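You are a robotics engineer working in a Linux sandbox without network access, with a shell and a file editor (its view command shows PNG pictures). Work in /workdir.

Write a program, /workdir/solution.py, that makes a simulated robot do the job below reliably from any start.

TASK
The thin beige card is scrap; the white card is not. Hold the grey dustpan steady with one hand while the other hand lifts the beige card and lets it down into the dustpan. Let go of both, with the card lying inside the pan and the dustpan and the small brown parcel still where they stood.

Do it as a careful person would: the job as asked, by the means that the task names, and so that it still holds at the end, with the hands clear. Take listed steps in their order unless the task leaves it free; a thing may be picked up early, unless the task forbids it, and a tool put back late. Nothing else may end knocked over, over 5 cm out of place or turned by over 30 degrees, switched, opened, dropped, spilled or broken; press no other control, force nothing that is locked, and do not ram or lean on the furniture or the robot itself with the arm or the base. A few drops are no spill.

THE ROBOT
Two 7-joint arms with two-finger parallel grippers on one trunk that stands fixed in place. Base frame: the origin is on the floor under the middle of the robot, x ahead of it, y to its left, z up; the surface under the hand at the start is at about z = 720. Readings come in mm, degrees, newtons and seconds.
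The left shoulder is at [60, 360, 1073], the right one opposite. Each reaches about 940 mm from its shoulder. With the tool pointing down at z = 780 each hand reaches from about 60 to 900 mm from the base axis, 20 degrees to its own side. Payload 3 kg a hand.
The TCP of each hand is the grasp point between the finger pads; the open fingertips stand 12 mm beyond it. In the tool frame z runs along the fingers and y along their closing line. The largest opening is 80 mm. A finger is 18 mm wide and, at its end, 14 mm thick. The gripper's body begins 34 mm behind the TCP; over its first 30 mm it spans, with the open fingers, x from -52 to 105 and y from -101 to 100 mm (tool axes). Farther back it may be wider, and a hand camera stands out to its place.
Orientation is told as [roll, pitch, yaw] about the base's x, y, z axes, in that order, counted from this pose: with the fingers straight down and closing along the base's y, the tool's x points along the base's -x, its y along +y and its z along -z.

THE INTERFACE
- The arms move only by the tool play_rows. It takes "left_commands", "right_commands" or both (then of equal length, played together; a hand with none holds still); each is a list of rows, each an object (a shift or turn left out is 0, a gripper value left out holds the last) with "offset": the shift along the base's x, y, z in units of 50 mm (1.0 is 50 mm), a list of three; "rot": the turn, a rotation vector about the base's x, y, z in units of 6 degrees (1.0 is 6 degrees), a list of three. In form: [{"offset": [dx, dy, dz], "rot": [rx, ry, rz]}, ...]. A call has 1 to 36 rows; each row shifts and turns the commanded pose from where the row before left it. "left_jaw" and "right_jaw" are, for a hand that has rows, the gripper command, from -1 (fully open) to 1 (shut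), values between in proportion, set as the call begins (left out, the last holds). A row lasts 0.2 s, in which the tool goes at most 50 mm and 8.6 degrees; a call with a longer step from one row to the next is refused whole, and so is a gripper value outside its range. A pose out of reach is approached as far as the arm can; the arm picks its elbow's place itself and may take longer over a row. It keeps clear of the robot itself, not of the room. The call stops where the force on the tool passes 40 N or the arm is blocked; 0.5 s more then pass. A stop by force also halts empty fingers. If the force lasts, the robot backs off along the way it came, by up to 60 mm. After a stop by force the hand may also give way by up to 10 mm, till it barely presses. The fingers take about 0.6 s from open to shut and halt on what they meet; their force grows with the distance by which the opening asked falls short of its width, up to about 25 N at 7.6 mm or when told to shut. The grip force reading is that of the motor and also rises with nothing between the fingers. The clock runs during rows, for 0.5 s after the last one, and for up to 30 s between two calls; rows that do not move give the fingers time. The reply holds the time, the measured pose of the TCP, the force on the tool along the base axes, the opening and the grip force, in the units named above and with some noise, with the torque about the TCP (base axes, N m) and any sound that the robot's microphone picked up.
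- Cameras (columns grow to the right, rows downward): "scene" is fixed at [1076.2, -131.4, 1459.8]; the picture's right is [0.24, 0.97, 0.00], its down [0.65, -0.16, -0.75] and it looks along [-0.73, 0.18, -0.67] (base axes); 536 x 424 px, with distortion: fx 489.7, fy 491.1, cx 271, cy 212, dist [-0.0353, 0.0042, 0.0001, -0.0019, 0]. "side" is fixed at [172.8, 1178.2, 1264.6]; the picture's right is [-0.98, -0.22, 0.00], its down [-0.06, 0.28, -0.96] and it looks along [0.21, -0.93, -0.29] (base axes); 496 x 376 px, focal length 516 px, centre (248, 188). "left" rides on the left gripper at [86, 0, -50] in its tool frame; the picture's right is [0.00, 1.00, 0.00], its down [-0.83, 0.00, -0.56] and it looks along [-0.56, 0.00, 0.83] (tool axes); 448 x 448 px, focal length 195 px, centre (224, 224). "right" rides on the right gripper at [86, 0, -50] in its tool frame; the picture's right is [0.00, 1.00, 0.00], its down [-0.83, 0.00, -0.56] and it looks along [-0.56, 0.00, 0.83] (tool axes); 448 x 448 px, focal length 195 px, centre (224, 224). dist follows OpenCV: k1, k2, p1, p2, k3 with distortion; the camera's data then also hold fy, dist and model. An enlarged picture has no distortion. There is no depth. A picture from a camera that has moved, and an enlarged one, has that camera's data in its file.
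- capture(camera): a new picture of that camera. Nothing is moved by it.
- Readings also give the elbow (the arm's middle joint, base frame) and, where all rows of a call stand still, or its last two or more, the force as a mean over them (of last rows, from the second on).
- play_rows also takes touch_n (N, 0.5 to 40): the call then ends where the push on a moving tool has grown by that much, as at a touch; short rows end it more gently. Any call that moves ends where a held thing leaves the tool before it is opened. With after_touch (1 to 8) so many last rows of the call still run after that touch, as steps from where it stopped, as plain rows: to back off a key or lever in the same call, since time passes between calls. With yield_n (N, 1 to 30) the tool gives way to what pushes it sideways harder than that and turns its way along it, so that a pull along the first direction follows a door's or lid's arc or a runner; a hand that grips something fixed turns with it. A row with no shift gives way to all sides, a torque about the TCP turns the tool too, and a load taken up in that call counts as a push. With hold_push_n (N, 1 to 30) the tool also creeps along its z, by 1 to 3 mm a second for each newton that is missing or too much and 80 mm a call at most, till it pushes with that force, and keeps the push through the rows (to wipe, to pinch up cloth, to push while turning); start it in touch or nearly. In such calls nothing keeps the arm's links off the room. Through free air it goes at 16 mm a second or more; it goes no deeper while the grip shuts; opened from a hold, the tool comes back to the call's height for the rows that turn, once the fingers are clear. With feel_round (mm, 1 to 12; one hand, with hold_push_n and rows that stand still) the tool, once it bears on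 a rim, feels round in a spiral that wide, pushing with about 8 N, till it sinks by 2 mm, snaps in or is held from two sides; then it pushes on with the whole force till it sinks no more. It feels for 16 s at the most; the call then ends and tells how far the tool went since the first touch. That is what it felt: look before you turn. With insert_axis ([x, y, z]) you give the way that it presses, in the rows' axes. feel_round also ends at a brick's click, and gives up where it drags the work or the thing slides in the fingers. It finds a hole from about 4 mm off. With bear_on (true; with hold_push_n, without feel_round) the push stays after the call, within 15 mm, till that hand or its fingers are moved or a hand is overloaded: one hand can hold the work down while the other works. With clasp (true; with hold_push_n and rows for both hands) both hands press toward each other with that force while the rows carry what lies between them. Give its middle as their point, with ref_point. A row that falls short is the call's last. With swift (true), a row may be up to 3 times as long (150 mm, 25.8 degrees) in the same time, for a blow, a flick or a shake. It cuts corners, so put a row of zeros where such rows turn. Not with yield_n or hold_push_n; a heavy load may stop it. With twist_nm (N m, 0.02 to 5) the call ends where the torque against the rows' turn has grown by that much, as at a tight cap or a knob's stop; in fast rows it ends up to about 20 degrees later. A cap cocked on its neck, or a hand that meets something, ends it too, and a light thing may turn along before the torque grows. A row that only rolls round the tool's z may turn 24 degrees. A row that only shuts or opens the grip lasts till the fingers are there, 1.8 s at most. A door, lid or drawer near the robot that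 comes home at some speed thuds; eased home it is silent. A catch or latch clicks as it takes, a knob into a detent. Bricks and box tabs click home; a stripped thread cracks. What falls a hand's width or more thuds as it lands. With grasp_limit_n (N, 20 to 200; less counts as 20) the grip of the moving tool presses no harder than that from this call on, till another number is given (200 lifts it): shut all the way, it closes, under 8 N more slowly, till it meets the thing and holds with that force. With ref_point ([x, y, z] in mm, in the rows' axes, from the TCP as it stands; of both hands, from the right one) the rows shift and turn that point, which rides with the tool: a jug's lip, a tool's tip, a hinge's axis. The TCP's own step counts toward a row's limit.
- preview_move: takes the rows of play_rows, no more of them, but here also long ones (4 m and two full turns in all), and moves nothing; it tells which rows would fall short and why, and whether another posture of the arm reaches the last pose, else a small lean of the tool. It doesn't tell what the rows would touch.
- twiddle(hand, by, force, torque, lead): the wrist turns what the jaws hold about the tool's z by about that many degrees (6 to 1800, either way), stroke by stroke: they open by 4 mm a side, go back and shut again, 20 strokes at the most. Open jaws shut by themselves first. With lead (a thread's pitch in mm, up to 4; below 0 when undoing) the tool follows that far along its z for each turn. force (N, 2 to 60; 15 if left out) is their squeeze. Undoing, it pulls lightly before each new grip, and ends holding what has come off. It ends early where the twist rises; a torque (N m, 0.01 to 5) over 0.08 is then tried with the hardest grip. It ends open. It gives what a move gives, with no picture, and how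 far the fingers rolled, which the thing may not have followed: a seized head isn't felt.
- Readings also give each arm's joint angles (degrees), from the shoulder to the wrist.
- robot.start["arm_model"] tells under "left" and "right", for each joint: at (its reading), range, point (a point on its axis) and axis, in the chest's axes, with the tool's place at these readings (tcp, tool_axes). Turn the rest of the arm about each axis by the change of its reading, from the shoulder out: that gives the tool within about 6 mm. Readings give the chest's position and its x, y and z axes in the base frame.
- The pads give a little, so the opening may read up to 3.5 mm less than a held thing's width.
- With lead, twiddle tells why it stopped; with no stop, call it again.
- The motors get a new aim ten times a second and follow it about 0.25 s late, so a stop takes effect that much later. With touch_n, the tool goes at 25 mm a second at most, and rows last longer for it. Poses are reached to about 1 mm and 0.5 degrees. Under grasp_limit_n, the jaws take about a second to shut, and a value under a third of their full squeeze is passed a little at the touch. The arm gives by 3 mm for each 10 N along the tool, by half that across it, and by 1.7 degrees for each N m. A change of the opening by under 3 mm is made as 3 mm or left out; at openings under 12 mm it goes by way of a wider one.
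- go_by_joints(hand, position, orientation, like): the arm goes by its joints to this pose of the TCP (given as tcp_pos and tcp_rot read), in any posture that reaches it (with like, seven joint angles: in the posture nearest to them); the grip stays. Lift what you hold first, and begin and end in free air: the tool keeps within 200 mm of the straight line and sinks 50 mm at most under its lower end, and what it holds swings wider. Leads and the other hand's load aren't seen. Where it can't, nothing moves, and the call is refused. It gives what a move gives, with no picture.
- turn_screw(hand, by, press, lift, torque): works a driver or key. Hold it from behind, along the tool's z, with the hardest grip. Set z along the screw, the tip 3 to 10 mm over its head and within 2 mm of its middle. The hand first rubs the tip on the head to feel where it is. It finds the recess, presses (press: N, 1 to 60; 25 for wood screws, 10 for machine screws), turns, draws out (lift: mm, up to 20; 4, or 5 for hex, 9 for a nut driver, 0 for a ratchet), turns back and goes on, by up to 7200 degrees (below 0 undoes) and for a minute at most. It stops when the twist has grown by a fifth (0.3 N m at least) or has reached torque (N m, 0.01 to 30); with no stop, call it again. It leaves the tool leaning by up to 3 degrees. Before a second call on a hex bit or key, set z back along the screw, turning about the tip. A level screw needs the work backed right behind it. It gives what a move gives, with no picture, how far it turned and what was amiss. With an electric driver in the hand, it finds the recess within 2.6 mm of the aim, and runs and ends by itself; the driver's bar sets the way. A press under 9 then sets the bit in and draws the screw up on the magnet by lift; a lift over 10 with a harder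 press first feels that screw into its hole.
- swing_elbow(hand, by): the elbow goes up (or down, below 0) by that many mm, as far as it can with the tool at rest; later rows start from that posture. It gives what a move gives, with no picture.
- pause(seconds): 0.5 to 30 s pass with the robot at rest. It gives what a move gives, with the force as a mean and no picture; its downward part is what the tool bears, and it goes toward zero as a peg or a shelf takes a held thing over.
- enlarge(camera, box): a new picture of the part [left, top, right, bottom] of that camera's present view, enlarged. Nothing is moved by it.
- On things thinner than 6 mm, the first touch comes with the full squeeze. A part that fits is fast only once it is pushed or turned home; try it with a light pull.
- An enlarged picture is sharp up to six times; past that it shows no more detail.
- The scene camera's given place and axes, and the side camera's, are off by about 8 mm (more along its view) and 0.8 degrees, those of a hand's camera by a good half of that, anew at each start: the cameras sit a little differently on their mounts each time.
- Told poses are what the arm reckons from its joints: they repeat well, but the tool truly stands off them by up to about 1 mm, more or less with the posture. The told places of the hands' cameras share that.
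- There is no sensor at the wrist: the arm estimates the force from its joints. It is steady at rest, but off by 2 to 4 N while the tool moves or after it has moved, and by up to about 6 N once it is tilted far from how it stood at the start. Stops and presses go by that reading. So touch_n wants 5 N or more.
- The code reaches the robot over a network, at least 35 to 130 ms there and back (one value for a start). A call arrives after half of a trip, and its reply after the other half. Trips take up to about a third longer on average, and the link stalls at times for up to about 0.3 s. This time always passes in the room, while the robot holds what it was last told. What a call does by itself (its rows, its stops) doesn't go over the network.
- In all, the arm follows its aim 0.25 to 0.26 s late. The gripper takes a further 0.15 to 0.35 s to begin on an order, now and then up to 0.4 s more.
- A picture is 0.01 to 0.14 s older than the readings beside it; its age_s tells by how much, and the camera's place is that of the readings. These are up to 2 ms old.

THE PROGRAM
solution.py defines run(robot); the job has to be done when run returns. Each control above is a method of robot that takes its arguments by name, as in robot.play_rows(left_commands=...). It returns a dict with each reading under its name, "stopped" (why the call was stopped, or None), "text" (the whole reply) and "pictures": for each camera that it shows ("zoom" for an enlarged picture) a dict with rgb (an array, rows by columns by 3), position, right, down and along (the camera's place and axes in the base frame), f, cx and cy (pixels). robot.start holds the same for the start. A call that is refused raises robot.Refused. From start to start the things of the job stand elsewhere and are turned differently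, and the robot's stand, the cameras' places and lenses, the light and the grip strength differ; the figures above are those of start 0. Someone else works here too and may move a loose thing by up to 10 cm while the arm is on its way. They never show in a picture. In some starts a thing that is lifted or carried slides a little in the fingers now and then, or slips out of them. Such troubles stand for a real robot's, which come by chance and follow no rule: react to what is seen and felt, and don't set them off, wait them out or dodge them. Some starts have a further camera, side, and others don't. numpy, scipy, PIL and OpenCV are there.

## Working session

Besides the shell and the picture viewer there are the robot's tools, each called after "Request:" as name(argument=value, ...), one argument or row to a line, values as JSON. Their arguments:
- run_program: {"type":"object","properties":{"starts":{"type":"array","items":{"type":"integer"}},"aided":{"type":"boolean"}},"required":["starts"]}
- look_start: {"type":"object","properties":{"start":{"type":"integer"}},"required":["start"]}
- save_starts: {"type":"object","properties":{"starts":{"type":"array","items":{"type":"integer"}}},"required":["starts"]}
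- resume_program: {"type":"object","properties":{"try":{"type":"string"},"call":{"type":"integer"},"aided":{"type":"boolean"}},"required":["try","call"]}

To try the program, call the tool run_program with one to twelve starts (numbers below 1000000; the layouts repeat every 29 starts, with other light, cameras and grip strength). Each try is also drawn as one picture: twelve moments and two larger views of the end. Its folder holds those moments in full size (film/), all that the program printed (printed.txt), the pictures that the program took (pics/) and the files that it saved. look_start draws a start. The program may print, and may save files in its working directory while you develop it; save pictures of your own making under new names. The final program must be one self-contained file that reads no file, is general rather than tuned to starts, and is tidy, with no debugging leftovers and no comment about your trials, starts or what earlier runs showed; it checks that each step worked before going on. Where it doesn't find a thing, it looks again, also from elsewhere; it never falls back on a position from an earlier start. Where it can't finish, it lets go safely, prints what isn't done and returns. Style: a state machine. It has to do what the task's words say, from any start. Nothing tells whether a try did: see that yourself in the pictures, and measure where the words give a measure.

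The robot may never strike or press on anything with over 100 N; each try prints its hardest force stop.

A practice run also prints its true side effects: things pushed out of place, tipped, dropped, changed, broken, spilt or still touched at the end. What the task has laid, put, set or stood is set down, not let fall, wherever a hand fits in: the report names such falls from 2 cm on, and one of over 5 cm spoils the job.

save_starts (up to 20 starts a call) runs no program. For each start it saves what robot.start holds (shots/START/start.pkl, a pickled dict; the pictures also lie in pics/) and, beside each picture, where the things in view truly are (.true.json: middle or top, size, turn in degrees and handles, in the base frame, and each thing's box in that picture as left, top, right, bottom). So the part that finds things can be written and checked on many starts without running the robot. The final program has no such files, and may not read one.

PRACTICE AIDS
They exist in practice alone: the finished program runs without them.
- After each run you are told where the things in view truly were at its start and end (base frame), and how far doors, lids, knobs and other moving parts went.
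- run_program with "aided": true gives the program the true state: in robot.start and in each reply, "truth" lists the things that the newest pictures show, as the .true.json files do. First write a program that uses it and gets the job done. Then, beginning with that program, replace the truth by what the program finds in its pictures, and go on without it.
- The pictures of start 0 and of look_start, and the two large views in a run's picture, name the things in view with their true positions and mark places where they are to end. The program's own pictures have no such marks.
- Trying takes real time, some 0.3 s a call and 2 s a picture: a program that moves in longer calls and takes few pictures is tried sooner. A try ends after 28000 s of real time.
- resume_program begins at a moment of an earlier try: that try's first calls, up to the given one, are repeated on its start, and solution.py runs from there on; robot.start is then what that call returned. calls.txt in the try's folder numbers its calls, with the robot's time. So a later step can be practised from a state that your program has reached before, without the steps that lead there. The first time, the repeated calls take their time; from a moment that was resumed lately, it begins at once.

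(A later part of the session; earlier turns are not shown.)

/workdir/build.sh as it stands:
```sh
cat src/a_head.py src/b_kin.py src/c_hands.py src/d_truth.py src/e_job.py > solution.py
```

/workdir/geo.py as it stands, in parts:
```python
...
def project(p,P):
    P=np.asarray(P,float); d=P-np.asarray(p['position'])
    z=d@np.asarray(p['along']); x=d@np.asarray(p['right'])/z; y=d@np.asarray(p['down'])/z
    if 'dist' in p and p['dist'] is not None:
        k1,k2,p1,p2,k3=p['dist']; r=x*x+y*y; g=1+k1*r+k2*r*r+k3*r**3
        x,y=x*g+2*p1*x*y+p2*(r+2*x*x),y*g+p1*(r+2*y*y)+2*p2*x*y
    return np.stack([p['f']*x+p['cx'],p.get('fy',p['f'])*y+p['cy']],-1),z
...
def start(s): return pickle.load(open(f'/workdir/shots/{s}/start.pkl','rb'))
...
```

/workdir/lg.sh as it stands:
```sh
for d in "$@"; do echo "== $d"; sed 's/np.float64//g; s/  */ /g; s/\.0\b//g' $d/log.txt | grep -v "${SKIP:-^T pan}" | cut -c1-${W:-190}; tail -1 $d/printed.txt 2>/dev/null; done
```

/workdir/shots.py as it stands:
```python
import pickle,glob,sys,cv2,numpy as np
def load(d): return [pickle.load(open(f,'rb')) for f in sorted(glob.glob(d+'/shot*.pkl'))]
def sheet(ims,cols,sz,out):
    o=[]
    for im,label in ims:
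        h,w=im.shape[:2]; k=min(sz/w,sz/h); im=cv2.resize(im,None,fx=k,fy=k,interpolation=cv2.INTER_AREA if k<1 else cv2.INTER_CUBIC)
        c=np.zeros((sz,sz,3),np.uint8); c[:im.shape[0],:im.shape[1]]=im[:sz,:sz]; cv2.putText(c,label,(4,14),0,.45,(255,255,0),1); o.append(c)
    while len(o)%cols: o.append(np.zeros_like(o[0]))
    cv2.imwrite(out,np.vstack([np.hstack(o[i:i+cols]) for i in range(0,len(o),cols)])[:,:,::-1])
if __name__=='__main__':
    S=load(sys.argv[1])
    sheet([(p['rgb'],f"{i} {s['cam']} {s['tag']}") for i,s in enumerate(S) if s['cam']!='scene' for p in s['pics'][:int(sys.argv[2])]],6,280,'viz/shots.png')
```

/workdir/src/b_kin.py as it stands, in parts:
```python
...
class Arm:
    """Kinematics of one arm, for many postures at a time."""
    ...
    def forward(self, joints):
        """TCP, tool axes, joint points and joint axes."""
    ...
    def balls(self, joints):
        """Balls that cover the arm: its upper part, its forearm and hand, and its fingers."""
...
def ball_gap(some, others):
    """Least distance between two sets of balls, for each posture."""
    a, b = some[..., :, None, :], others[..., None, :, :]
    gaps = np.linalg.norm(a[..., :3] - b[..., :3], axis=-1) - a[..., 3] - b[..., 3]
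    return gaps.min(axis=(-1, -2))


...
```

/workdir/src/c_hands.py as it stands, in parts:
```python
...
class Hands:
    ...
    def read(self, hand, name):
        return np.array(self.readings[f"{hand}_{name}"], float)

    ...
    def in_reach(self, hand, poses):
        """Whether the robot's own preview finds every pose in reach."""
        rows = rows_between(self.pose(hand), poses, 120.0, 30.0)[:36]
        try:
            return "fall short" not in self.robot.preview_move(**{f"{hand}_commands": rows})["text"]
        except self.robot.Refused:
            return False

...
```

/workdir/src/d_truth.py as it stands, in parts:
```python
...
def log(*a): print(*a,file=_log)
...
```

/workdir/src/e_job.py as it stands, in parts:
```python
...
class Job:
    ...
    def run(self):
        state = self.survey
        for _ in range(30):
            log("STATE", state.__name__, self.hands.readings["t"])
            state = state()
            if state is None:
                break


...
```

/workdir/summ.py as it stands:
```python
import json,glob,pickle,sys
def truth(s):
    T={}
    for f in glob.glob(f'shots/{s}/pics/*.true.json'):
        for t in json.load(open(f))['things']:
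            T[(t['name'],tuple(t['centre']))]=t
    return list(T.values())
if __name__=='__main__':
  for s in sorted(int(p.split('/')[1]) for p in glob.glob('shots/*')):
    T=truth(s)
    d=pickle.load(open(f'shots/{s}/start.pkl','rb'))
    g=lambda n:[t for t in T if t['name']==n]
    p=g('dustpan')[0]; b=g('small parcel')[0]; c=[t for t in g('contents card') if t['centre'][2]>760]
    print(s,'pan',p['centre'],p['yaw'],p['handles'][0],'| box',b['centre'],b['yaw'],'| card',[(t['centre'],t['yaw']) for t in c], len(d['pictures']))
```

Request:
run_program(
  starts=[21,17,22,28,18,32],
  aided=true,
)

```text
start 21: the program ran to its end; ended at 106 s after 84 calls; force stops 0; side effects: none; picture: runs/009_start21/film.png
truly, at the start (base frame, mm): dustpan middle [410.0, -252.0, 752.0], turned -94.0 degrees; contents card middle [400.0, 244.0, 820.0], turned -90.0 degrees; sponge middle [610.0, -10.0, 736.0]; polythene sleeve middle [660.0, 150.0, 720.0], its own corners [[561.0, 215.0, 720.0], [569.0, 75.0, 720.0], [759.0, 85.0, 720.0], [751.0, 225.0, 720.0]], 100% lying open; cotton wick middle [885.0, -56.0, 783.0]; water pot middle [885.0, -46.0, 766.0], turned -90.0 degrees; small parcel middle [450.0, 250.0, 770.0], turned -90.0 degrees; sealer timer dial middle [915.0, 75.0, 754.0], turned to 0.0 degrees (shut 0.0, open 120.0); marker cap middle [687.0, 287.0, 731.0], turned 168.0 degrees; red-ink marker pen middle [635.0, 298.0, 730.0], turned 168.0 degrees; sealer arm middle [970.0, 222.0, 875.0], turned to -24.0 degrees (shut -24.0, open 0.0); cushion machine switch middle [895.0, -420.0, 844.0], turned to -10.0 degrees (shut -10.0, open 10.0); tape dispenser lever middle [930.0, -240.0, 888.0], turned to -0.0 degrees (shut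 0.0, open 65.0); gummed tape dispenser middle [964.0, -111.0, 775.0], turned -90.0 degrees
truly, at the end (base frame, mm): dustpan middle [410.0, -252.0, 752.0], turned -94.0 degrees; contents card middle [456.0, -297.0, 724.0], turned -96.0 degrees; small parcel middle [450.0, 250.0, 770.0], turned -90.0 degrees; red-ink marker pen middle [635.0, 298.0, 730.0], turned 168.0 degrees
truly, parts that move: sealer timer dial turns from 0 (shut) to 120 (open) degrees: 0 at the start, 0 to 0 on the way, 0 at the end; sealer arm turns from -24 (shut) to 0 (open) degrees: -24 at the start, -24 to -24 on the way, -24 at the end; cushion machine switch turns from -10 (shut) to 10 (open) degrees: -10 at the start, -10 to -10 on the way, -10 at the end; tape dispenser lever turns from 0 (shut) to 65 (open) degrees: -0 at the start, -0 to -0 on the way, -0 at the end; third bench drawer slides from 0 (shut) to 320 (open) mm: 0 at the start, 0 to 0 on the way, 0 at the end

start 17: the program ran to its end; ended at 101 s after 84 calls; force stops 0; side effects: none; picture: runs/009_start17/film.png
truly, at the start (base frame, mm): dustpan middle [519.0, -254.0, 752.0], turned 1.0 degrees; contents card middle [450.0, 244.0, 820.0], turned -90.0 degrees; small parcel middle [500.0, 250.0, 770.0], turned -90.0 degrees; polythene sleeve middle [710.0, 150.0, 720.0], its own corners [[612.0, 215.0, 720.0], [619.0, 75.0, 720.0], [809.0, 85.0, 720.0], [801.0, 225.0, 720.0]], 100% lying open; red-ink marker pen middle [685.0, 298.0, 730.0], turned 168.0 degrees; sponge middle [660.0, -10.0, 736.0]; marker cap middle [737.0, 287.0, 731.0], turned 168.0 degrees; contents card middle [710.0, 400.0, 720.0], turned -104.0 degrees
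truly, at the end (base frame, mm): dustpan middle [519.0, -254.0, 752.0], turned 1.0 degrees; contents card middle [558.0, -301.0, 724.0], turned 176.0 degrees; small parcel middle [500.0, 250.0, 770.0], turned -90.0 degrees
truly, parts that move: third bench drawer slides from 0 (shut) to 320 (open) mm: 0 at the start, 0 to 0 on the way, 0 at the end; fourth bench drawer slides from 0 (shut) to 320 (open) mm: 0 at the start, 0 to 0 on the way, 0 at the end; second bench drawer slides from 0 (shut) to 320 (open) mm: 0 at the start, 0 to 0 on the way, 0 at the end; cushion machine switch turns from -10 (shut) to 10 (open) degrees: -10 at the start, -10 to -10 on the way, -10 at the end; tape dispenser lever turns from 0 (shut) to 65 (open) degrees: -0 at the start, -0 to -0 on the way, -0 at the end

start 22: the program crashed; ended at 56 s after 42 calls; force stops 0; side effects: dustpan is still touched; picture: runs/009_start22/film.png
truly, at the start (base frame, mm): dustpan middle [394.0, -401.0, 752.0], turned 76.0 degrees; contents card middle [350.0, 294.0, 820.0], turned -90.0 degrees; tape dispenser lever middle [880.0, -190.0, 888.0], turned to -0.0 degrees (shut 0.0, open 65.0); cotton wick middle [835.0, -6.0, 783.0]; sponge middle [560.0, 40.0, 736.0]; water pot middle [835.0, 4.0, 766.0], turned -90.0 degrees; start button middle [845.0, -510.0, 843.0], slid to -0.0 (shut 0.0, open 3.0); mug middle [740.0, -630.0, 767.0], turned -50.0 degrees; cushion machine switch middle [845.0, -370.0, 844.0], turned to -10.0 degrees (shut -10.0, open 10.0); small spray bottle trigger middle [753.0, -745.0, 900.0], turned to -0.0 degrees (shut 0.0, open 20.0); gummed tape dispenser middle [914.0, -61.0, 775.0], turned -90.0 degrees; sealer timer dial middle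 [865.0, 125.0, 754.0], turned to 0.0 degrees (shut 0.0, open 120.0); polythene sleeve middle [610.0, 200.0, 720.0], its own corners [[511.0, 265.0, 720.0], [519.0, 125.0, 720.0], [709.0, 135.0, 720.0], [701.0, 275.0, 720.0]], 100% lying open; sealer arm middle [920.0, 272.0, 875.0], turned to -24.0 degrees (shut -24.0, open 0.0)
truly, at the end (base frame, mm): dustpan middle [395.0, -401.0, 752.0], turned 76.0 degrees; contents card middle [339.0, 237.0, 820.0], turned -62.0 degrees; fourth bench drawer middle [467.0, -519.0, 589.0], slid to 0.0 (shut 0.0, open 320.0); small parcel middle [400.0, 300.0, 770.0], turned -90.0 degrees; sponge middle [560.0, 40.0, 736.0]; polythene sleeve middle [610.0, 200.0, 720.0], its own corners [[511.0, 265.0, 720.0], [519.0, 125.0, 720.0], [709.0, 135.0, 720.0], [701.0, 275.0, 720.0]], 100% lying open; red-ink marker pen middle [585.0, 348.0, 730.0], turned 168.0 degrees; mug middle [740.0, -630.0, 767.0], turned -50.0 degrees; marker cap middle [637.0, 337.0, 731.0], turned 168.0 degrees; second bench drawer middle [466.0, 330.0, 589.0], slid to 0.0 (shut 0.0, open 320.0)
truly, parts that move: tape dispenser lever turns from 0 (shut) to 65 (open) degrees: -0 at the start, -0 to -0 on the way, -0 at the end; start button slides from 0 (shut) to 3 (open) mm: -0 at the start, -0 to -0 on the way, -0 at the end; cushion machine switch turns from -10 (shut) to 10 (open) degrees: -10 at the start, -10 to -10 on the way, -10 at the end; small spray bottle trigger turns from 0 (shut) to 20 (open) degrees: -0 at the start, -0 to -0 on the way, -0 at the end; sealer timer dial turns from 0 (shut) to 120 (open) degrees: 0 at the start, 0 to 0 on the way, 0 at the end; sealer arm turns from -24 (shut) to 0 (open) degrees: -24 at the start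, -24 to -24 on the way, -24 at the end; fourth bench drawer slides from 0 (shut) to 320 (open) mm: 0 at the start, 0 to 0 on the way, 0 at the end; second bench drawer slides from 0 (shut) to 320 (open) mm: 0 at the start, 0 to 0 on the way, 0 at the end
Traceback (most recent call last):
  File "solution.py", line 833, in run
    Job(robot).run()
    ~~~~~~~~~~~~~~^^
  File "solution.py", line 827, in run
    state = state()
  File "solution.py", line 771, in pinch_card
    hands.travel("left", [pinching(self.card, firm_grasp(self.card, self.parcel))],
    ~~~~~~~~~~~~^^^^^^^^^^^^^^^^^^^^^^^^^^^^^^^^^^^^^^^^^^^^^^^^^^^^^^^^^^^^^^^^^^^
  File "solution.py", line 426, in travel
    raise Trouble(f"there is no clear way for the {hand} hand")
<run_path>.Trouble: there is no clear way for the left hand

start 28: the program crashed; ended at 72 s after 60 calls; force stops 0; side effects: box card is still touched; dustpan is still touched; picture: runs/009_start28/film.png
truly, at the start (base frame, mm): dustpan middle [451.0, -257.0, 752.0], turned -2.0 degrees; contents card middle [400.0, 244.0, 820.0], turned -90.0 degrees; small parcel middle [450.0, 250.0, 770.0], turned -90.0 degrees; sponge middle [610.0, -10.0, 736.0]; polythene sleeve middle [660.0, 150.0, 720.0], its own corners [[561.0, 215.0, 720.0], [569.0, 75.0, 720.0], [759.0, 85.0, 720.0], [751.0, 225.0, 720.0]], 100% lying open; red-ink marker pen middle [635.0, 298.0, 730.0], turned 168.0 degrees; marker cap middle [687.0, 287.0, 731.0], turned 168.0 degrees; contents card middle [660.0, 400.0, 720.0], turned -104.0 degrees; cushion machine switch middle [895.0, -420.0, 844.0], turned to -10.0 degrees (shut -10.0, open 10.0); cotton wick middle [885.0, -56.0, 783.0]; sealer arm middle [970.0, 222.0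, 875.0], turned to -24.0 degrees (shut -24.0, open 0.0); sealer timer dial middle [915.0, 75.0, 754.0], turned to 0.0 degrees (shut 0.0, open 120.0); water pot middle [885.0, -46.0, 766.0], turned -90.0 degrees
truly, at the end (base frame, mm): dustpan middle [451.0, -255.0, 753.0], turned -2.0 degrees; contents card middle [390.0, 136.0, 900.0], turned -72.0 degrees; small parcel middle [450.0, 250.0, 770.0], turned -90.0 degrees; third bench drawer middle [517.0, -149.0, 589.0], slid to 0.0 (shut 0.0, open 320.0); sponge middle [610.0, -10.0, 736.0]; polythene sleeve middle [660.0, 150.0, 720.0], its own corners [[561.0, 215.0, 720.0], [569.0, 75.0, 720.0], [759.0, 85.0, 720.0], [751.0, 225.0, 720.0]], 100% lying open; red-ink marker pen middle [635.0, 298.0, 730.0], turned 168.0 degrees; second bench drawer middle [516.0, 280.0, 589.0], slid to 0.0 (shut 0.0, open 320.0); fourth bench drawer middle [517.0, -569.0, 589.0], slid to 0.0 (shut 0.0, open 320.0)
truly, parts that move: cushion machine switch turns from -10 (shut) to 10 (open) degrees: -10 at the start, -10 to -10 on the way, -10 at the end; sealer arm turns from -24 (shut) to 0 (open) degrees: -24 at the start, -24 to -24 on the way, -24 at the end; sealer timer dial turns from 0 (shut) to 120 (open) degrees: 0 at the start, 0 to 0 on the way, 0 at the end; third bench drawer slides from 0 (shut) to 320 (open) mm: 0 at the start, 0 to 0 on the way, 0 at the end; fourth bench drawer slides from 0 (shut) to 320 (open) mm: 0 at the start, 0 to 0 on the way, 0 at the end; second bench drawer slides from 0 (shut) to 320 (open) mm: 0 at the start, 0 to 0 on the way, 0 at the end
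Traceback (most recent call last):
  File "solution.py", line 833, in run
    Job(robot).run()
    ~~~~~~~~~~~~~~^^
  File "solution.py", line 827, in run
    state = state()
  File "solution.py", line 786, in carry_card
    self.lay = options[self.hands.travel(
                       ~~~~~~~~~~~~~~~~~^
  File "solution.py", line 426, in travel
    raise Trouble(f"there is no clear way for the {hand} hand")
<run_path>.Trouble: there is no clear way for the left hand

start 18: the program ran to its end; ended at 117 s after 98 calls; force stops 0; side effects: none; picture: runs/009_start18/film.png
truly, at the start (base frame, mm): dustpan middle [453.0, -165.0, 752.0], turned 83.0 degrees; contents card middle [450.0, 194.0, 820.0], turned -90.0 degrees; small parcel middle [500.0, 200.0, 770.0], turned -90.0 degrees; red-ink marker pen middle [685.0, 248.0, 730.0], turned 168.0 degrees; marker cap middle [737.0, 237.0, 731.0], turned 168.0 degrees; polythene sleeve middle [710.0, 100.0, 720.0], its own corners [[612.0, 165.0, 720.0], [619.0, 25.0, 720.0], [809.0, 35.0, 720.0], [801.0, 175.0, 720.0]], 100% lying open; contents card middle [710.0, 350.0, 720.0], turned -104.0 degrees; sponge middle [660.0, -60.0, 736.0]; ink pad middle [675.0, 490.0, 726.0], turned -90.0 degrees; second bench drawer middle [566.0, 230.0, 589.0], slid to 0.0 (shut 0.0, open 320.0); tape dispenser lever middle [980.0, -291.0, 888.0], turned to -0.0 degrees (shut 0.0, open 65.0); ink pad lid middle [747.0, 490.0, 732.0], turned to 170.0 degrees (shut 0.0, open 175.0); postal scale tare button middle [846.0, 422.0, 739.0], slid to -0.0 (shut 0.0, open 2.0)
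truly, at the end (base frame, mm): dustpan middle [453.0, -164.0, 752.0], turned 83.0 degrees; contents card middle [469.0, -122.0, 724.0], turned 168.0 degrees; small parcel middle [500.0, 200.0, 770.0], turned -90.0 degrees
truly, parts that move: second bench drawer slides from 0 (shut) to 320 (open) mm: 0 at the start, 0 to 0 on the way, 0 at the end; tape dispenser lever turns from 0 (shut) to 65 (open) degrees: -0 at the start, -0 to -0 on the way, -0 at the end; ink pad lid turns from 0 (shut) to 175 (open) degrees: 170 at the start, 170 to 170 on the way, 170 at the end; postal scale tare button slides from 0 (shut) to 2 (open) mm: -0 at the start, -0 to -0 on the way, -0 at the end; third bench drawer slides from 0 (shut) to 320 (open) mm: 0 at the start, 0 to 0 on the way, 0 at the end; fourth bench drawer slides from 0 (shut) to 320 (open) mm: 0 at the start, 0 to 0 on the way, 0 at the end

start 32: the program ran to its end; ended at 193 s after 159 calls; force stops 0; side effects: none; picture: runs/009_start32/film.png
truly, at the start (base frame, mm): dustpan middle [468.0, -354.0, 752.0], turned 106.0 degrees; contents card middle [450.0, 194.0, 820.0], turned -90.0 degrees; sponge middle [660.0, -60.0, 736.0]; polythene sleeve middle [710.0, 100.0, 720.0], its own corners [[611.0, 165.0, 720.0], [619.0, 25.0, 720.0], [809.0, 35.0, 720.0], [801.0, 175.0, 720.0]], 100% lying open; small parcel middle [500.0, 200.0, 770.0], turned -90.0 degrees; red-ink marker pen middle [685.0, 248.0, 730.0], turned 168.0 degrees; marker cap middle [737.0, 237.0, 731.0], turned 168.0 degrees; cotton wick middle [935.0, -106.0, 783.0]
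truly, at the end (base frame, mm): dustpan middle [468.0, -354.0, 752.0], turned 106.0 degrees; contents card middle [476.0, -305.0, 724.0], turned -168.0 degrees; small parcel middle [499.0, 199.0, 770.0], turned -90.0 degrees
truly, parts that move: cushion machine switch turns from -10 (shut) to 10 (open) degrees: -10 at the start, -10 to -10 on the way, -10 at the end; ink pad lid turns from 0 (shut) to 175 (open) degrees: 170 at the start, 170 to 170 on the way, 170 at the end; postal scale tare button slides from 0 (shut) to 2 (open) mm: -0 at the start, -0 to -0 on the way, -0 at the end
```

```bash
cd /workdir && SKIP='^T pan\|^T card\|^STATE\|^way left 0 0\.\|^way right 0 0\.\|^T pinched\|^T turned\|^T end\|^T carried' W=100 sh lg.sh runs/009_* | sed 's/ in tool.*//'
```

```text
== runs/009_start17
way right 20 2.7 3.5 [ 15.8 14.4 0.6 163.9 -4.9 1.7 20. ]
hold [-135, 0, 50.53] ((0), array([0., 0., 0.]))
grip (21.8, 17.8) [ 1.5 -0.7 2.4]
way left 0 1.4 2.7 [ 3.3 23.3 43.9 159.3 -116.2 87.7 79.7]
pinched Grasp(along=-44, skew=(15), depth=(8.5)) (0, 29.6) 20.3
goal [436. 184. 820.5 18. ] [439. 188. 820.5 19. ]
pinched Grasp(along=(20), skew=0, depth=(22)) (0.5, 29.3) 20.3
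way left 7 1.8 2.5 [ 28.2 87.8 53.1 43.1 -49.2 49.7 -119.9]
lay [ 40. -70. 3.] 271.2220627654679 28.6
down None
T down True [558, -311, 762] -179 70 [726, 799]
T open True [558, -306, 757] -179 61 [723, 790]
T open True [558, -299, 752] -179 48 [723, 781]
T open True [558, -298, 743] 179 31 [723, 763]
T low True [558, -301, 724] 176 0 [723, 725]
T off True [558, -301, 724] 176 0 [723, 725]
RESULT margin 16.824673748717043
== runs/009_start18
way right 26 0.7 1.1 [ 34.7 19.2 -20.1 150.6 76. 20.9 -141.1]
hold [-135, 0, 50.53] ((0), array([ 0. , -0.3, 0. ]))
grip (22.1, 19) [0.2 0.2 0.9]
way left 4 1.2 2.7 [ 27.1 21.8 27.7 152.5 -107.4 82. 79.2]
pinched Grasp(along=-30, skew=(15), depth=(8.5)) (0, 29.6) 29.5
way left 8 0.6 3.3 [ 23.8 20.3 28.1 155.9 -110.2 81.6 80.8]
pinched Grasp(along=-30, skew=(15), depth=(6.5)) (0, 37.2) 29.5
goal [436. 160. 820.5 18. ] [439. 162. 820.5 19. ]
pinched Grasp(along=(20), skew=0, depth=(22)) (0.3, 38.4) 29.5
way left 4 4.3 0.1 [ -1. 59.5 45.4 108.1 -52.7 23.9 -113.7]
lay [ 20. -10. 3.] 263.0882688004832 38.2
down None
T down True [467, -133, 762] 173 70 [726, 798]
T open True [467, -128, 757] 173 61 [724, 790]
T open True [469, -121, 752] 173 49 [724, 781]
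T open True [469, -119, 745] 170 33 [723, 766]
T low True [469, -122, 724] 168 0 [723, 725]
T off True [469, -122, 724] 168 0 [723, 725]
RESULT margin 39.213408116374495
== runs/009_start21
way right 37 7.3 51.1 [ 10.8 22.7 -24.6 164.1 86.3 53.7 -7.8]
hold [100, -121, 23] ((0), array([0. , 0.8, 0. ]))
grip (3, 19.4) [-2.7 -1.6 0. ]
way left 1 1.5 3.3 [ 19.9 18.9 37.1 162.9 -105.9 85.3 85. ]
pinched Grasp(along=-44, skew=(24), depth=(8)) (0, 31.5) 24.8
goal [386. 184. 820.5 18. ] [387. 186. 820.5 19. ]
way left 0 1 0 [ 8.6 22. 46.7 163.4 -107.2 89.8 84.1]
pinched Grasp(along=(12), skew=0, depth=(22)) (0.4, 32.3) 24.8
way left 1 10.3 2.5 [ 30.9 68.9 44. 76.1 -76.1 55.2 5.9]
lay [40. 70. 3.] -3.697461771059153 31.9
down None
T down True [465, -298, 762] -93 70 [725, 798]
T open True [460, -298, 757] -93 62 [723, 791]
T open True [452, -296, 752] -94 48 [723, 780]
T open True [450, -296, 746] -94 35 [723, 768]
T low True [456, -297, 724] -96 0 [723, 725]
T off True [456, -297, 724] -96 0 [723, 725]
RESULT margin 22.481719697362188
way left 0 1.3 0 [-101.5 46.9 127.7 140.7 -25.6 86.2 45.6]
way right 0 2.7 0 [ 7.9 -26.9 0.8 142.3 2.6 79.5 7.7]
== runs/009_start22
way right 26 0.7 1.9 [ 6.4 18.3 -31.5 154.3 63.9 27.2 -161.7]
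hold [-135, 0, 50.53] ((0), array([ 0. , -0.3, 0. ]))
grip (22.1, 16.3) [-0.8 -1.4 0.7]
way left 12 2.8 5.2 [ 26.7 16.5 36.3 167.5 -90.2 84.7 90.9]
pinched Grasp(along=-44, skew=(42), depth=(6.5)) (0.1, 27.2) 16.8
goal [336. 234. 820.5 28. ] [339. 237. 820.5 28. ]
way left 0 10004.7 0 [133. 27.6 -59.8 169.7 -75.9 51.1 88.2]
way left 0 10004.3 0 [115.5 18.7 -46. 169.2 -81.4 61.4 90.3]
<run_path>.Trouble: there is no clear way for the left hand
== runs/009_start28
way right 22 8.6 8.2 [-72.8 -32.1 113.8 165.4 103.8 38.1 -54.4]
hold [-135, 0, 50.53] ((0), array([0.2, 0. , 0. ]))
grip (25.3, 19.2) [1.5 0.8 1.3]
way left 1 1.5 3.3 [ 17.7 19.3 39. 162.9 -106.3 86. 84.8]
pinched Grasp(along=-44, skew=(24), depth=(8)) (0, 33.7) 26.3
goal [386. 184. 820.5 18. ] [387. 185. 820.5 19. ]
way left 0 1 0 [ 6.3 23.1 48.8 163.4 -107.7 91. 83.8]
pinched Grasp(along=(12), skew=0, depth=(22)) (0.5, 33.1) 26.3
way left 6 5.9 2.5 [ 20.7 77.6 50.2 70.2 -53.7 39.7 -108.9]
way left 7 6.5 4.3 [ 20. 74.1 46.9 75.2 -59.4 35.6 -87.6]
way left 0 1940 2.5 [ 44.9 71.8 24.8 51.3 -35.6 79.8 67.4]
way left 3 101185.7 0 [ 79. 79.9 -63.9 48.8 79.9 85.5 116. ]
way left 6 6.1 2.5 [ 22.3 75.6 46.8 70.7 -49.1 38. -110.4]
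way left 5 7.7 1.3 [ 33.2 87.3 55. 36.8 -39.3 77.6 -198.2]
way left 7 6.5 4.3 [ 19.7 74.5 47.5 75.1 -60.2 35.9 -87.3]
way left 4 12.5 1.3 [ 42.1 87. 37.3 26.7 -20.3 78.9 -203.3]
way left 3 31 0 [ 28.5 96. 82. 39.1 -69.5 88.7 -206. ]
way left 0 2347.6 2.5 [ 38.7 76. 39.7 50.1 -50. 84.1 71. ]
way left 1 210058.7 1.3 [ 67.1 89.4 -57.4 26.8 69.5 91.4 116. ]
way left 2 250029.4 0.1 [ 34.9 96. 82. 29.8 -69.7 87.6 -205.9]
<run_path>.Trouble: there is no clear way for the left hand
== runs/009_start32
way right 26 0.6 1 [ 3.4 26.6 -18.9 134.7 39.9 34.5 -156.1]
hold [-135, 0, 50.53] ((0), array([ 0. , -0.3, 0. ]))
grip (22, 17.2) [0.9 1. 0.5]
way left 0 1.2 2.7 [ 27.3 21.8 27.6 152.5 -107.4 81.9 79.2]
 push 0 3.4
 push 0.1 3.3
 push 0 2.4
 push 0.1 2.4
 push 0 2.4
 push 1.4 1.2
 push 1.4 1.2
 push 0.8 0.1
 push 0.7 0.1
 push 0.7 0.1
 push 5.8 -0.2
 push 1.8 -0.1
 push 3.2 -0.4
 push 2.4 0
 push 7.3 0
 push 1.5 -0.2
 push 1.5 -0.2
 push 4.8 -0.3
 push 4.6 -0.4
 push 5.2 -0.5
 push 3.2 -0.1
 push 2.4 -0.3
 push 0.3 0.2
 push 1.7 -0.2
 push 2.2 -0.6
 push 4.4 -0.6
 push 2 -0.5
 push 4.8 -0.6
 push 0 3.5
 push -0.8 2.5
 push -0.8 2.5
 push -0.8 2.5
 push -1.3 1.6
 push -1.4 1.6
 push -0.7 0.5
 push -0.6 0.5
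 push -0.7 0.5
 push -0.6 0
 push -0.4 0
 push 1.8 0
 push 4.1 -0.6
 push 2.7 -0.5
 push 2.9 -0.7
 push 4.7 -0.5
way left 4 0.9 2.1 [ 28.3 21.7 26.8 152.4 -107. 81.7 79.2]
pinched Grasp(along=-30, skew=(9), depth=(9.5)) (0, 41.9) 33.3
goal [435. 133. 820.5 18. ] [437. 135. 820.5 18. ]
pinched Grasp(along=(16), skew=0, depth=(22)) (0.4, 43.9) 33.3
way left 3 4.9 0.1 [ 21.7 76.5 49.5 72.6 -64.5 38. -80.9]
lay [ 20. -20. 3.] 285.8397620612096 43.1
down None
T down True [478, -316, 763] -165 70 [727, 799]
T open True [477, -312, 757] -164 62 [724, 790]
T open True [475, -305, 752] -164 49 [724, 781]
T open True [475, -301, 747] -166 37 [724, 770]
T low True [476, -305, 724] -168 0 [723, 725]
T off True [476, -305, 724] -168 0 [723, 725]
RESULT margin 37.55276870236132
```

```bash
cd /workdir && SKIP='^T pan' W=170 sh lg.sh runs/009_start18 | sed -n 11,24p; SKIP='^T pan\|push' W=170 sh lg.sh runs/009_start32 | grep "T card\|STATE" | head -24; grep -h "T carried\|T pinched" runs/009_*/log.txt | sed 's/.*in tool//; s/pan.*//' | paste - - - 
```

```text
hold [-135, 0, 50.53] ((0), array([ 0. , -0.3, 0. ]))
grip (22.1, 19) [0.2 0.2 0.9]
STATE choose_step 34.3
STATE turn_card 34.3
way left 4 1.2 2.7 [ 27.1 21.8 27.7 152.5 -107.4 82. 79.2]
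T card [450, 194, 820] -90 0 [500, 200, 770] -90
T card [450, 194, 820] -90 0 [500, 200, 770] -90
pinched Grasp(along=-30, skew=(15), depth=(8.5)) (0, 29.6) 29.5
T pinched True [456, 196, 837] -89 15 [824, 850] in tool [19.1 1.5 48.2] pan [453, -165, 752] 83 0
T card [452, 195, 820] -90 0 [500, 200, 770] -90
STATE choose_step 49.7
STATE turn_card 49.7
way left 8 0.6 3.3 [ 23.8 20.3 28.1 155.9 -110.2 81.6 80.8]
T card [452, 195, 820] -90 0 [500, 200, 770] -90
STATE survey 0
T card [450, 194, 820] -90 0 [500, 200, 770] -90
T card [450, 194, 820] -90 0 [500, 200, 770] -90
STATE hold_pan 18.9
STATE choose_step 33.4
STATE turn_card 33.4
T card [450, 194, 820] -90 0 [500, 200, 770] -90
T card [518, 178, 820] -86 0 [500, 200, 770] -90
STATE choose_step 43.4
STATE slide_card 43.4
T card [518, 178, 820] -86 0 [500, 200, 770] -90
T card [518, 178, 820] -86 0 [500, 200, 770] -90
T card [474, 175, 820] -85 0 [499, 199, 770] -90
STATE choose_step 95.5
STATE slide_card 95.5
T card [474, 175, 820] -85 0 [499, 199, 770] -90
T card [474, 175, 820] -85 0 [499, 199, 770] -90
T card [445, 173, 820] -84 0 [499, 199, 770] -90
STATE choose_step 125.5
STATE turn_card 125.5
T card [445, 173, 820] -84 0 [499, 199, 770] -90
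T card [445, 173, 820] -84 0 [499, 199, 770] -90
T card [437, 135, 820] -72 0 [499, 199, 770] -90
STATE choose_step 144.6
 [32.9  0.5 51.7] 	 [-21.6  -0.7  26.5] 	 [-21.6  -0.2  27.5] 
 [19.1  1.5 48.2] 	 [19.1  1.4 50.6] 	 [-21.3   1.9  28.3] 
 [-21.1  -0.6  27.3] 	 [25.  -0.8 56.1] 	 [-13.   -0.3  27.4] 
 [-13.9  -0.   28.2] 	 [ 6.7  2.  63.5] 	 [25.1 -0.6 55.6] 
 [-12.7   0.2  27.6] 	 [24.1  0.2 45.1] 	 [-16.3  -0.3  26.2] 
 [-16.5   0.1  26.5] 		
```

```bash
cd /workdir && python3 - <<'EOF'
s=open('src/c_hands.py').read()
s=s.replace('''            return "fall short" not in self.robot.preview_move(**{f"{hand}_commands": rows})["text"]
''','''            text = self.robot.preview_move(**{f"{hand}_commands": rows})["text"]
            if "fall short" in text: log("  PREVIEW", len(rows), text)
            return "fall short" not in text
''')
open('src/c_hands.py','w').write(s)
EOF
sh build.sh
```

```text
(no output)
```

Request:
run_program(
  starts=[28],
  aided=true,
)

```text
start 28: the program crashed; ended at 72 s after 60 calls; force stops 0; side effects: box card is still touched; dustpan is still touched; picture: runs/010_start28/film.png
truly, at the start (base frame, mm): dustpan middle [451.0, -257.0, 752.0], turned -2.0 degrees; contents card middle [400.0, 244.0, 820.0], turned -90.0 degrees; small parcel middle [450.0, 250.0, 770.0], turned -90.0 degrees; sponge middle [610.0, -10.0, 736.0]; polythene sleeve middle [660.0, 150.0, 720.0], its own corners [[561.0, 215.0, 720.0], [569.0, 75.0, 720.0], [759.0, 85.0, 720.0], [751.0, 225.0, 720.0]], 100% lying open; red-ink marker pen middle [635.0, 298.0, 730.0], turned 168.0 degrees; marker cap middle [687.0, 287.0, 731.0], turned 168.0 degrees; contents card middle [660.0, 400.0, 720.0], turned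 -104.0 degrees; cushion machine switch middle [895.0, -420.0, 844.0], turned to -10.0 degrees (shut -10.0, open 10.0); cotton wick middle [885.0, -56.0, 783.0]; sealer arm middle [970.0, 222.0, 875.0], turned to -24.0 degrees (shut -24.0, open 0.0); sealer timer dial middle [915.0, 75.0, 754.0], turned to 0.0 degrees (shut 0.0, open 120.0); water pot middle [885.0, -46.0, 766.0], turned -90.0 degrees
truly, at the end (base frame, mm): dustpan middle [451.0, -256.0, 752.0], turned -2.0 degrees; contents card middle [392.0, 138.0, 901.0], turned -73.0 degrees; small parcel middle [450.0, 250.0, 770.0], turned -90.0 degrees; third bench drawer middle [517.0, -149.0, 589.0], slid to 0.0 (shut 0.0, open 320.0); sponge middle [610.0, -10.0, 736.0]; polythene sleeve middle [660.0, 150.0, 720.0], its own corners [[561.0, 215.0, 720.0], [569.0, 75.0, 720.0], [759.0, 85.0, 720.0], [751.0, 225.0, 720.0]], 100% lying open; red-ink marker pen middle [635.0, 298.0, 730.0], turned 168.0 degrees; second bench drawer middle [516.0, 280.0, 589.0], slid to 0.0 (shut 0.0, open 320.0); fourth bench drawer middle [517.0, -569.0, 589.0], slid to 0.0 (shut 0.0, open 320.0)
truly, parts that move: cushion machine switch turns from -10 (shut) to 10 (open) degrees: -10 at the start, -10 to -10 on the way, -10 at the end; sealer arm turns from -24 (shut) to 0 (open) degrees: -24 at the start, -24 to -24 on the way, -24 at the end; sealer timer dial turns from 0 (shut) to 120 (open) degrees: 0 at the start, 0 to 0 on the way, 0 at the end; third bench drawer slides from 0 (shut) to 320 (open) mm: 0 at the start, 0 to 0 on the way, 0 at the end; fourth bench drawer slides from 0 (shut) to 320 (open) mm: 0 at the start, 0 to 0 on the way, 0 at the end; second bench drawer slides from 0 (shut) to 320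 (open) mm: 0 at the start, 0 to 0 on the way, 0 at the end
Traceback (most recent call last):
  File "solution.py", line 835, in run
    Job(robot).run()
    ~~~~~~~~~~~~~~^^
  File "solution.py", line 829, in run
    state = state()
  File "solution.py", line 788, in carry_card
    self.lay = options[self.hands.travel(
                       ~~~~~~~~~~~~~~~~~^
  File "solution.py", line 428, in travel
    raise Trouble(f"there is no clear way for the {hand} hand")
<run_path>.Trouble: there is no clear way for the left hand
```

```bash
cd /workdir && SKIP='^T ' W=300 sh lg.sh runs/010_start28 | grep -A16 "STATE carry"; grep "way right" runs/010_start28/log.txt
```

```text
STATE carry_card 65.3
way left 6 6.1 2.5 [ 21.8 76.8 48.3 69.5 -50.8 39.1 -110.4]
 PREVIEW 8 left hand would fall short: row 6, 7, 8 (row 6: the arm would meet the other arm; short by 89 mm and 21 degrees; no clear posture reaches the last pose from here; it does with the tool turned by [-11, -10, 4] degrees about the base axes)
way left 7 7.2 4.3 [ 22.7 74.3 45. 72.2 -55.7 35.6 -89.7]
 PREVIEW 8 left hand would fall short: row 6, 7, 8 (row 6: the arm would meet the other arm; short by 70 mm and 4 degrees; no clear posture reaches the last pose from here; it does with the tool turned by [-15, -3, 0] degrees about the base axes)
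way left 0 3061.9 2.5 [ 39.6 74.2 36.4 51.9 -46.7 82.6 70.9]
way left 3 132616.1 0 [ 85.4 96. -83.9 47.3 98.7 105. 116. ]
way left 6 5.8 2.5 [ 20.4 78.6 51.4 69.1 -54.9 40.7 -109.1]
 PREVIEW 8 left hand would fall short: row 6, 7, 8 (row 6: the arm would meet the other arm; short by 69 mm and 11 degrees; no clear posture reaches the last pose from here; it does with the tool turned by [-11, -10, 4] degrees about the base axes)
way left 7 6.9 4.3 [ 22.4 74.6 45.6 72.1 -56.5 35.9 -89.5]
 PREVIEW 9 left hand would fall short: row 7, 8, 9 (row 7: the arm would meet the other arm; short by 76 mm and 12 degrees; no clear posture reaches the last pose from here; it does with the tool turned by [-15, -3, 0] degrees about the base axes)
way left 5 10.2 1.3 [ 37.8 90.5 56.3 27.1 -40.2 81.2 -200.3]
 PREVIEW 11 left hand would fall short: row 9, 10, 11 (row 9: the arm would meet the other arm; short by 42 mm and 12 degrees; no clear posture reaches the last pose from here)
way left 4 12.1 1.3 [ 46.1 88.2 27. 20.9 -9.7 81. -205.5]
 PREVIEW 10 left hand would fall short: row 8, 9, 10 (row 8: the arm would meet the other arm; short by 5 mm and 2 degrees; no clear posture reaches the last pose from here)
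way left 3 39.1 0 [ 29.2 96. 82. 38.3 -69.5 88.6 -206. ]
 PREVIEW 10 left hand would fall short: row 8, 9, 10 (row 8: the arm would meet the other arm; short by 8 mm and 4 degrees; no clear posture reaches the last pose from here)
way right 0 0.1 0.0 [  1.7 -27.1   6.3 142.2   4.8  79.7   5.5]
way right 0 0.4 0.0 [ 14.2 -28.  -14.8 147.6  -8.   59.8 -84.9]
way right 22 8.6 8.2 [-72.8 -32.1 113.9 165.4 103.8  38.1 -54.4]
```

```bash
cd /workdir && cat > off.py <<'EOF'
import sys,time,pickle,glob
src=''.join(open(f'/workdir/src/{n}.py').read() for n in ('a_head','b_kin','c_hands','e_job'))
exec(src)
def log(*a): pass
from geo import start
from summ import truth
np.set_printoptions(precision=0,suppress=True,linewidth=200)
EOF
python3 - <<'EOF'
exec(open('/workdir/off.py').read())
from shots import load
def line(arm,q):
    tcp,tool,P,A=arm.forward(q[None]); P=P[0]; fl=tcp[0]-tool[0][:,2]*210
    K=[P[0],P[2],P[3],P[4],P[6],fl,tcp[0]]
    return np.concatenate([np.linspace(a,b,10) for a,b in zip(K,K[1:])]),K
def rep(tag,st,ql,qr):
    L,R=Arm(st,'left'),Arm(st,'right'); (a,Ka),(b,Kb)=line(L,ql),line(R,qr)
    D=np.linalg.norm(a[:,None]-b[None],axis=-1); i,j=np.unravel_index(D.argmin(),D.shape)
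    bl,br=np.concatenate(L.balls(ql[None]),1),np.concatenate(R.balls(qr[None]),1)
    print(tag,'line',int(D.min()),i/10,j/10,'balls',int(ball_gap(bl,br)[0]),qr,'R elbow',Kb[2],'wrist',Kb[3],'L wrist',Ka[3])
for d in sorted(glob.glob('runs/00[89]*')):
    s=int(d.split('start')[1]); S=[x for x in load(d) if x['tag']=='low']
    if S: r=S[0]['readings']; rep(d[5:],start(s),np.array(r['left_joint angles']),np.array(r['right_joint angles']))
r=load('runs/010_start28')[-1]['readings']
for q in ([21.8,76.8,48.3,69.5,-50.8,39.1,-110.4],[46.1,88.2,27.,20.9,-9.7,81.,-205.5],[29.2,96.,82.,38.3,-69.5,88.6,-206.]): rep('FAIL',start(28),np.array(q),np.array(r['right_joint angles']))
EOF
```

```text
008_start10 line 185 5.7 5.9 balls 41 [-13.  24.  -6. 152.  65.  49.   4.] R elbow [ 257. -413. 1328.] wrist [ 356. -460.  951.] L wrist [ 446. -204.  948.]
008_start7 line 191 5.8 5.9 balls 62 [  17.    9.    2.  168. -155.   25.   -4.] R elbow [ 185. -320. 1372.] wrist [ 285. -285.  994.] L wrist [ 461. -201.  920.]
008_start9 line 168 4.9 2.8 balls 64 [  -4.   21.  -17.  145.   36.   30. -165.] R elbow [ 243. -398. 1341.] wrist [ 397. -495.  992.] L wrist [ 327. -257.  961.]
009_start17 line 178 3.3 4.3 balls 80 [ 16.  14.   0. 164.  -6.   2.  20.] R elbow [ 212. -317. 1359.] wrist [ 302. -290.  977.] L wrist [ 533. -153.  928.]
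009_start18 line 186 5.9 5.9 balls 71 [  33.   19.  -18.  151.   75.   20. -141.] R elbow [ 223. -286. 1346.] wrist [ 383. -280.  988.] L wrist [471.  31. 926.]
009_start21 line 172 5.7 5.9 balls 27 [ -5.  21. -11. 164.  84.  48.  -7.] R elbow [ 245. -390. 1340.] wrist [ 289. -428.  952.] L wrist [ 392. -190.  958.]
009_start32 line 187 5.9 5.9 balls 72 [   2.   26.  -18.  135.   39.   34. -155.] R elbow [ 272. -377. 1321.] wrist [ 463. -471.  991.] L wrist [ 461. -147.  925.]
FAIL line 190 3.7 5.5 balls 61 [ 16.  13.  17. 162. 102.   5. -67.] R elbow [ 196. -296. 1363.] wrist [ 282. -211.  989.] L wrist [ 481. -141.  926.]
FAIL line 175 5.9 5.9 balls 47 [ 16.  13.  17. 162. 102.   5. -67.] R elbow [ 196. -296. 1363.] wrist [ 282. -211.  989.] L wrist [ 504. -195.  968.]
FAIL line 162 5.9 5.9 balls 29 [ 16.  13.  17. 162. 102.   5. -67.] R elbow [ 196. -296. 1363.] wrist [ 282. -211.  989.] L wrist [ 514. -184.  968.]
```

```bash
cd /workdir && python3 - <<'EOF'
exec(open('/workdir/off.py').read())
from shots import load,sheet
from geo import project
import json
S=load('runs/010_start28'); r=S[-1]['readings']; st=start(28)
sc=[s for s in S if s['cam']=='scene']; print(len(sc),[s['cam'] for s in S])
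import os; print(os.listdir('runs/010_start28/film'))
ims=[]
for d,s in(('runs/008_start7',7),('runs/008_start10',10)):
    x=[x for x in load(d) if x['cam']=='scene'][0]; p=x['pics'][0]; im=cv2.resize(p['rgb'],None,fx=1.5,fy=1.5)
    for h in('left','right'):
        B=np.concatenate(Arm(start(s),h).balls(np.array(x['readings'][h+'_joint angles'])[None]),1)[0]
        uv,z=project(p,B[:,:3])
        for k,(u,zz,b) in enumerate(zip(uv,z,B)):
            if 8<=k<17: cv2.circle(im,tuple(int(v*1.5) for v in u),int(1.5*p['f']*b[3]/zz),(0,255,0),1)
    ims.append((im,d))
ims.append((cv2.imread(sorted(glob.glob('runs/010_start28/film/*'))[-1])[:,:,::-1].copy(),'28'))
sheet(ims,3,600,'viz/shots.png')
EOF
```

```text
0 ['right', 'left', 'right', 'left', 'right', 'left', 'left', 'left', 'left', 'left', 'left', 'left', 'left', 'left']
['07_47s.png', '05_36s.png', '11_72s.png', '03_19s.png', '10_67s.png', '04_28s.png', '01_5s.png', '00_0s.png', '09_60s.png', '08_54s.png', '06_41s.png', '02_14s.png']
```

View /workdir/viz/shots.png

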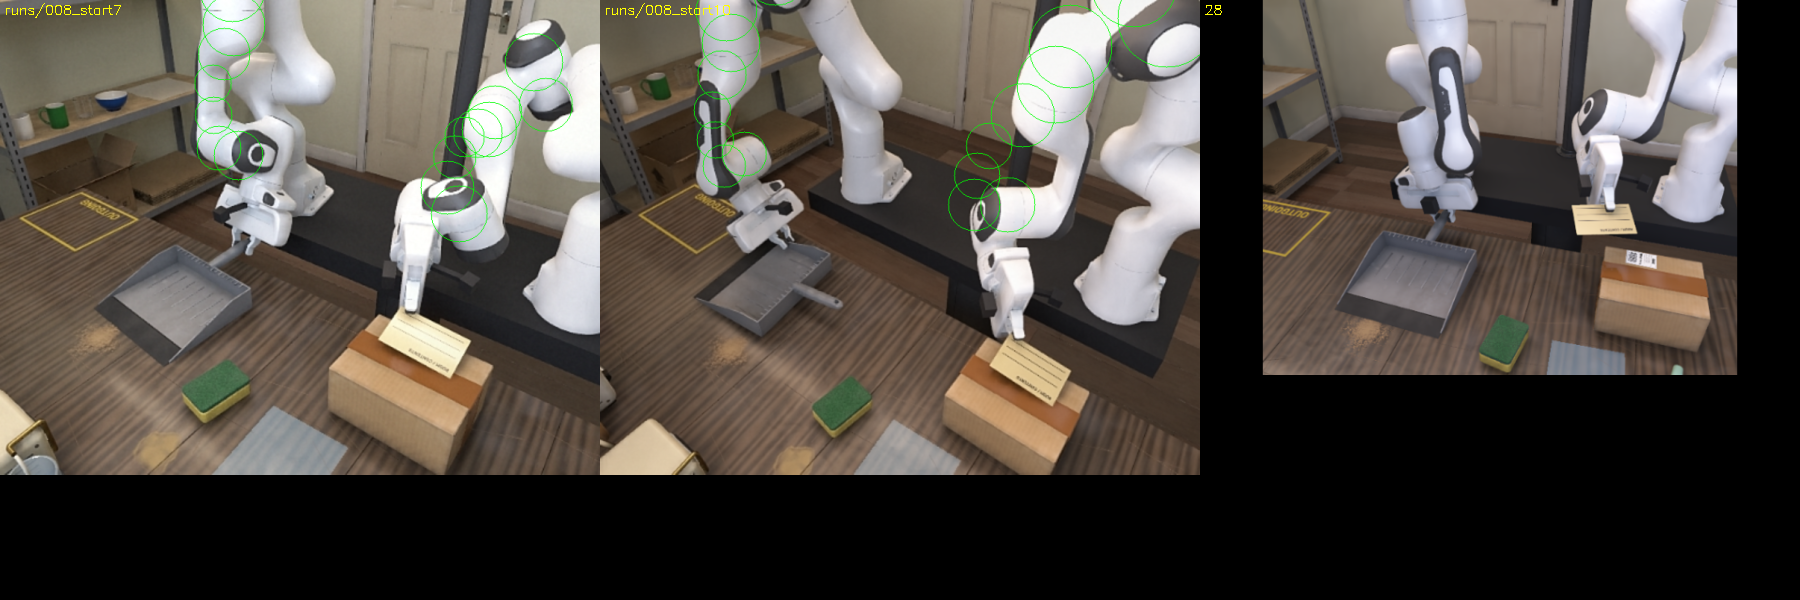

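```bash
cd /workdir && python3 - <<'EOF'
exec(open('/workdir/off.py').read())
from shots import load
np.set_printoptions(precision=2)
for s in (7,28):
  for h in('left','right'):
    a=Arm(start(s),h); tcp,tool,P,A=a.forward(np.array([[0,0,0,90,0,60,0.]])); print(s,h,A[0].round(1).tolist(),P[0].round(0).tolist()[3:])
for d,s,h,k in(('runs/010_start28',28,'right',-1),('runs/008_start7',7,'right',8),('runs/008_start10',10,'left',7),('runs/008_start7',7,'left',7)):
    q=np.array(load(d)[k]['readings'][h+'_joint angles']); a=Arm(start(s),h); tcp,tool,P,A=a.forward(q[None]); print(d,h,q,'axis5',A[0,5],'wrist',P[0,4].round(),P[0,5].round())
EOF
```

```text
7 left [[0.0, 0.0, -1.0], [-0.0, 1.0, 0.0], [0.0, -0.0, -1.0], [0.0, 1.0, 0.0], [-1.0, 0.0, 0.0], [0.0, 1.0, 0.0], [-0.5, -0.0, 0.9]] [[142.0, 360.0, 1389.0], [526.0, 360.0, 1471.0], [526.0, 360.0, 1471.0], [656.0, 360.0, 1423.0]]
7 right [[0.0, 0.0, 1.0], [-0.0, 1.0, 0.0], [-0.0, -0.0, 1.0], [-0.0, 1.0, 0.0], [1.0, 0.0, 0.0], [0.0, 1.0, -0.0], [0.5, -0.0, -0.9]] [[142.0, -360.0, 1389.0], [526.0, -360.0, 1471.0], [526.0, -360.0, 1471.0], [656.0, -360.0, 1423.0]]
28 left [[0.0, 0.0, -1.0], [-0.0, 1.0, 0.0], [-0.0, 0.0, -1.0], [0.0, 1.0, 0.0], [-1.0, 0.0, 0.0], [0.0, 1.0, -0.0], [-0.5, 0.0, 0.9]] [[143.0, 360.0, 1389.0], [527.0, 360.0, 1471.0], [527.0, 360.0, 1471.0], [656.0, 360.0, 1423.0]]
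28 right [[0.0, 0.0, 1.0], [0.0, 1.0, 0.0], [0.0, 0.0, 1.0], [0.0, 1.0, -0.0], [1.0, 0.0, 0.0], [0.0, 1.0, -0.0], [0.5, -0.0, -0.9]] [[143.0, -360.0, 1389.0], [527.0, -360.0, 1472.0], [527.0, -360.0, 1472.0], [656.0, -360.0, 1423.0]]
runs/010_start28 right [ 15.9  13.1  17.1 162.1 101.5   5.3 -66.7] axis5 [0.93 0.35 0.08] wrist [ 282. -211.  989.] [ 282. -211.  989.]
runs/008_start7 right [  16.6    9.     1.7  167.6 -154.5   25.4   -3.5] axis5 [-0.12 -0.99 -0.03] wrist [ 284. -286.  994.] [ 284. -286.  994.]
runs/008_start10 left [ 20.6  15.7  31.  160.4 -86.7  83.4  84. ] axis5 [ 0.68 -0.72  0.1 ] wrist [226. 139. 988.] [226. 139. 988.]
runs/008_start7 left [-25.9 -75.6 117.9 163.8  -0.6  14.4  27.8] axis5 [ 0.4  -0.33  0.85] wrist [161. 145. 943.] [161. 145. 943.]
```

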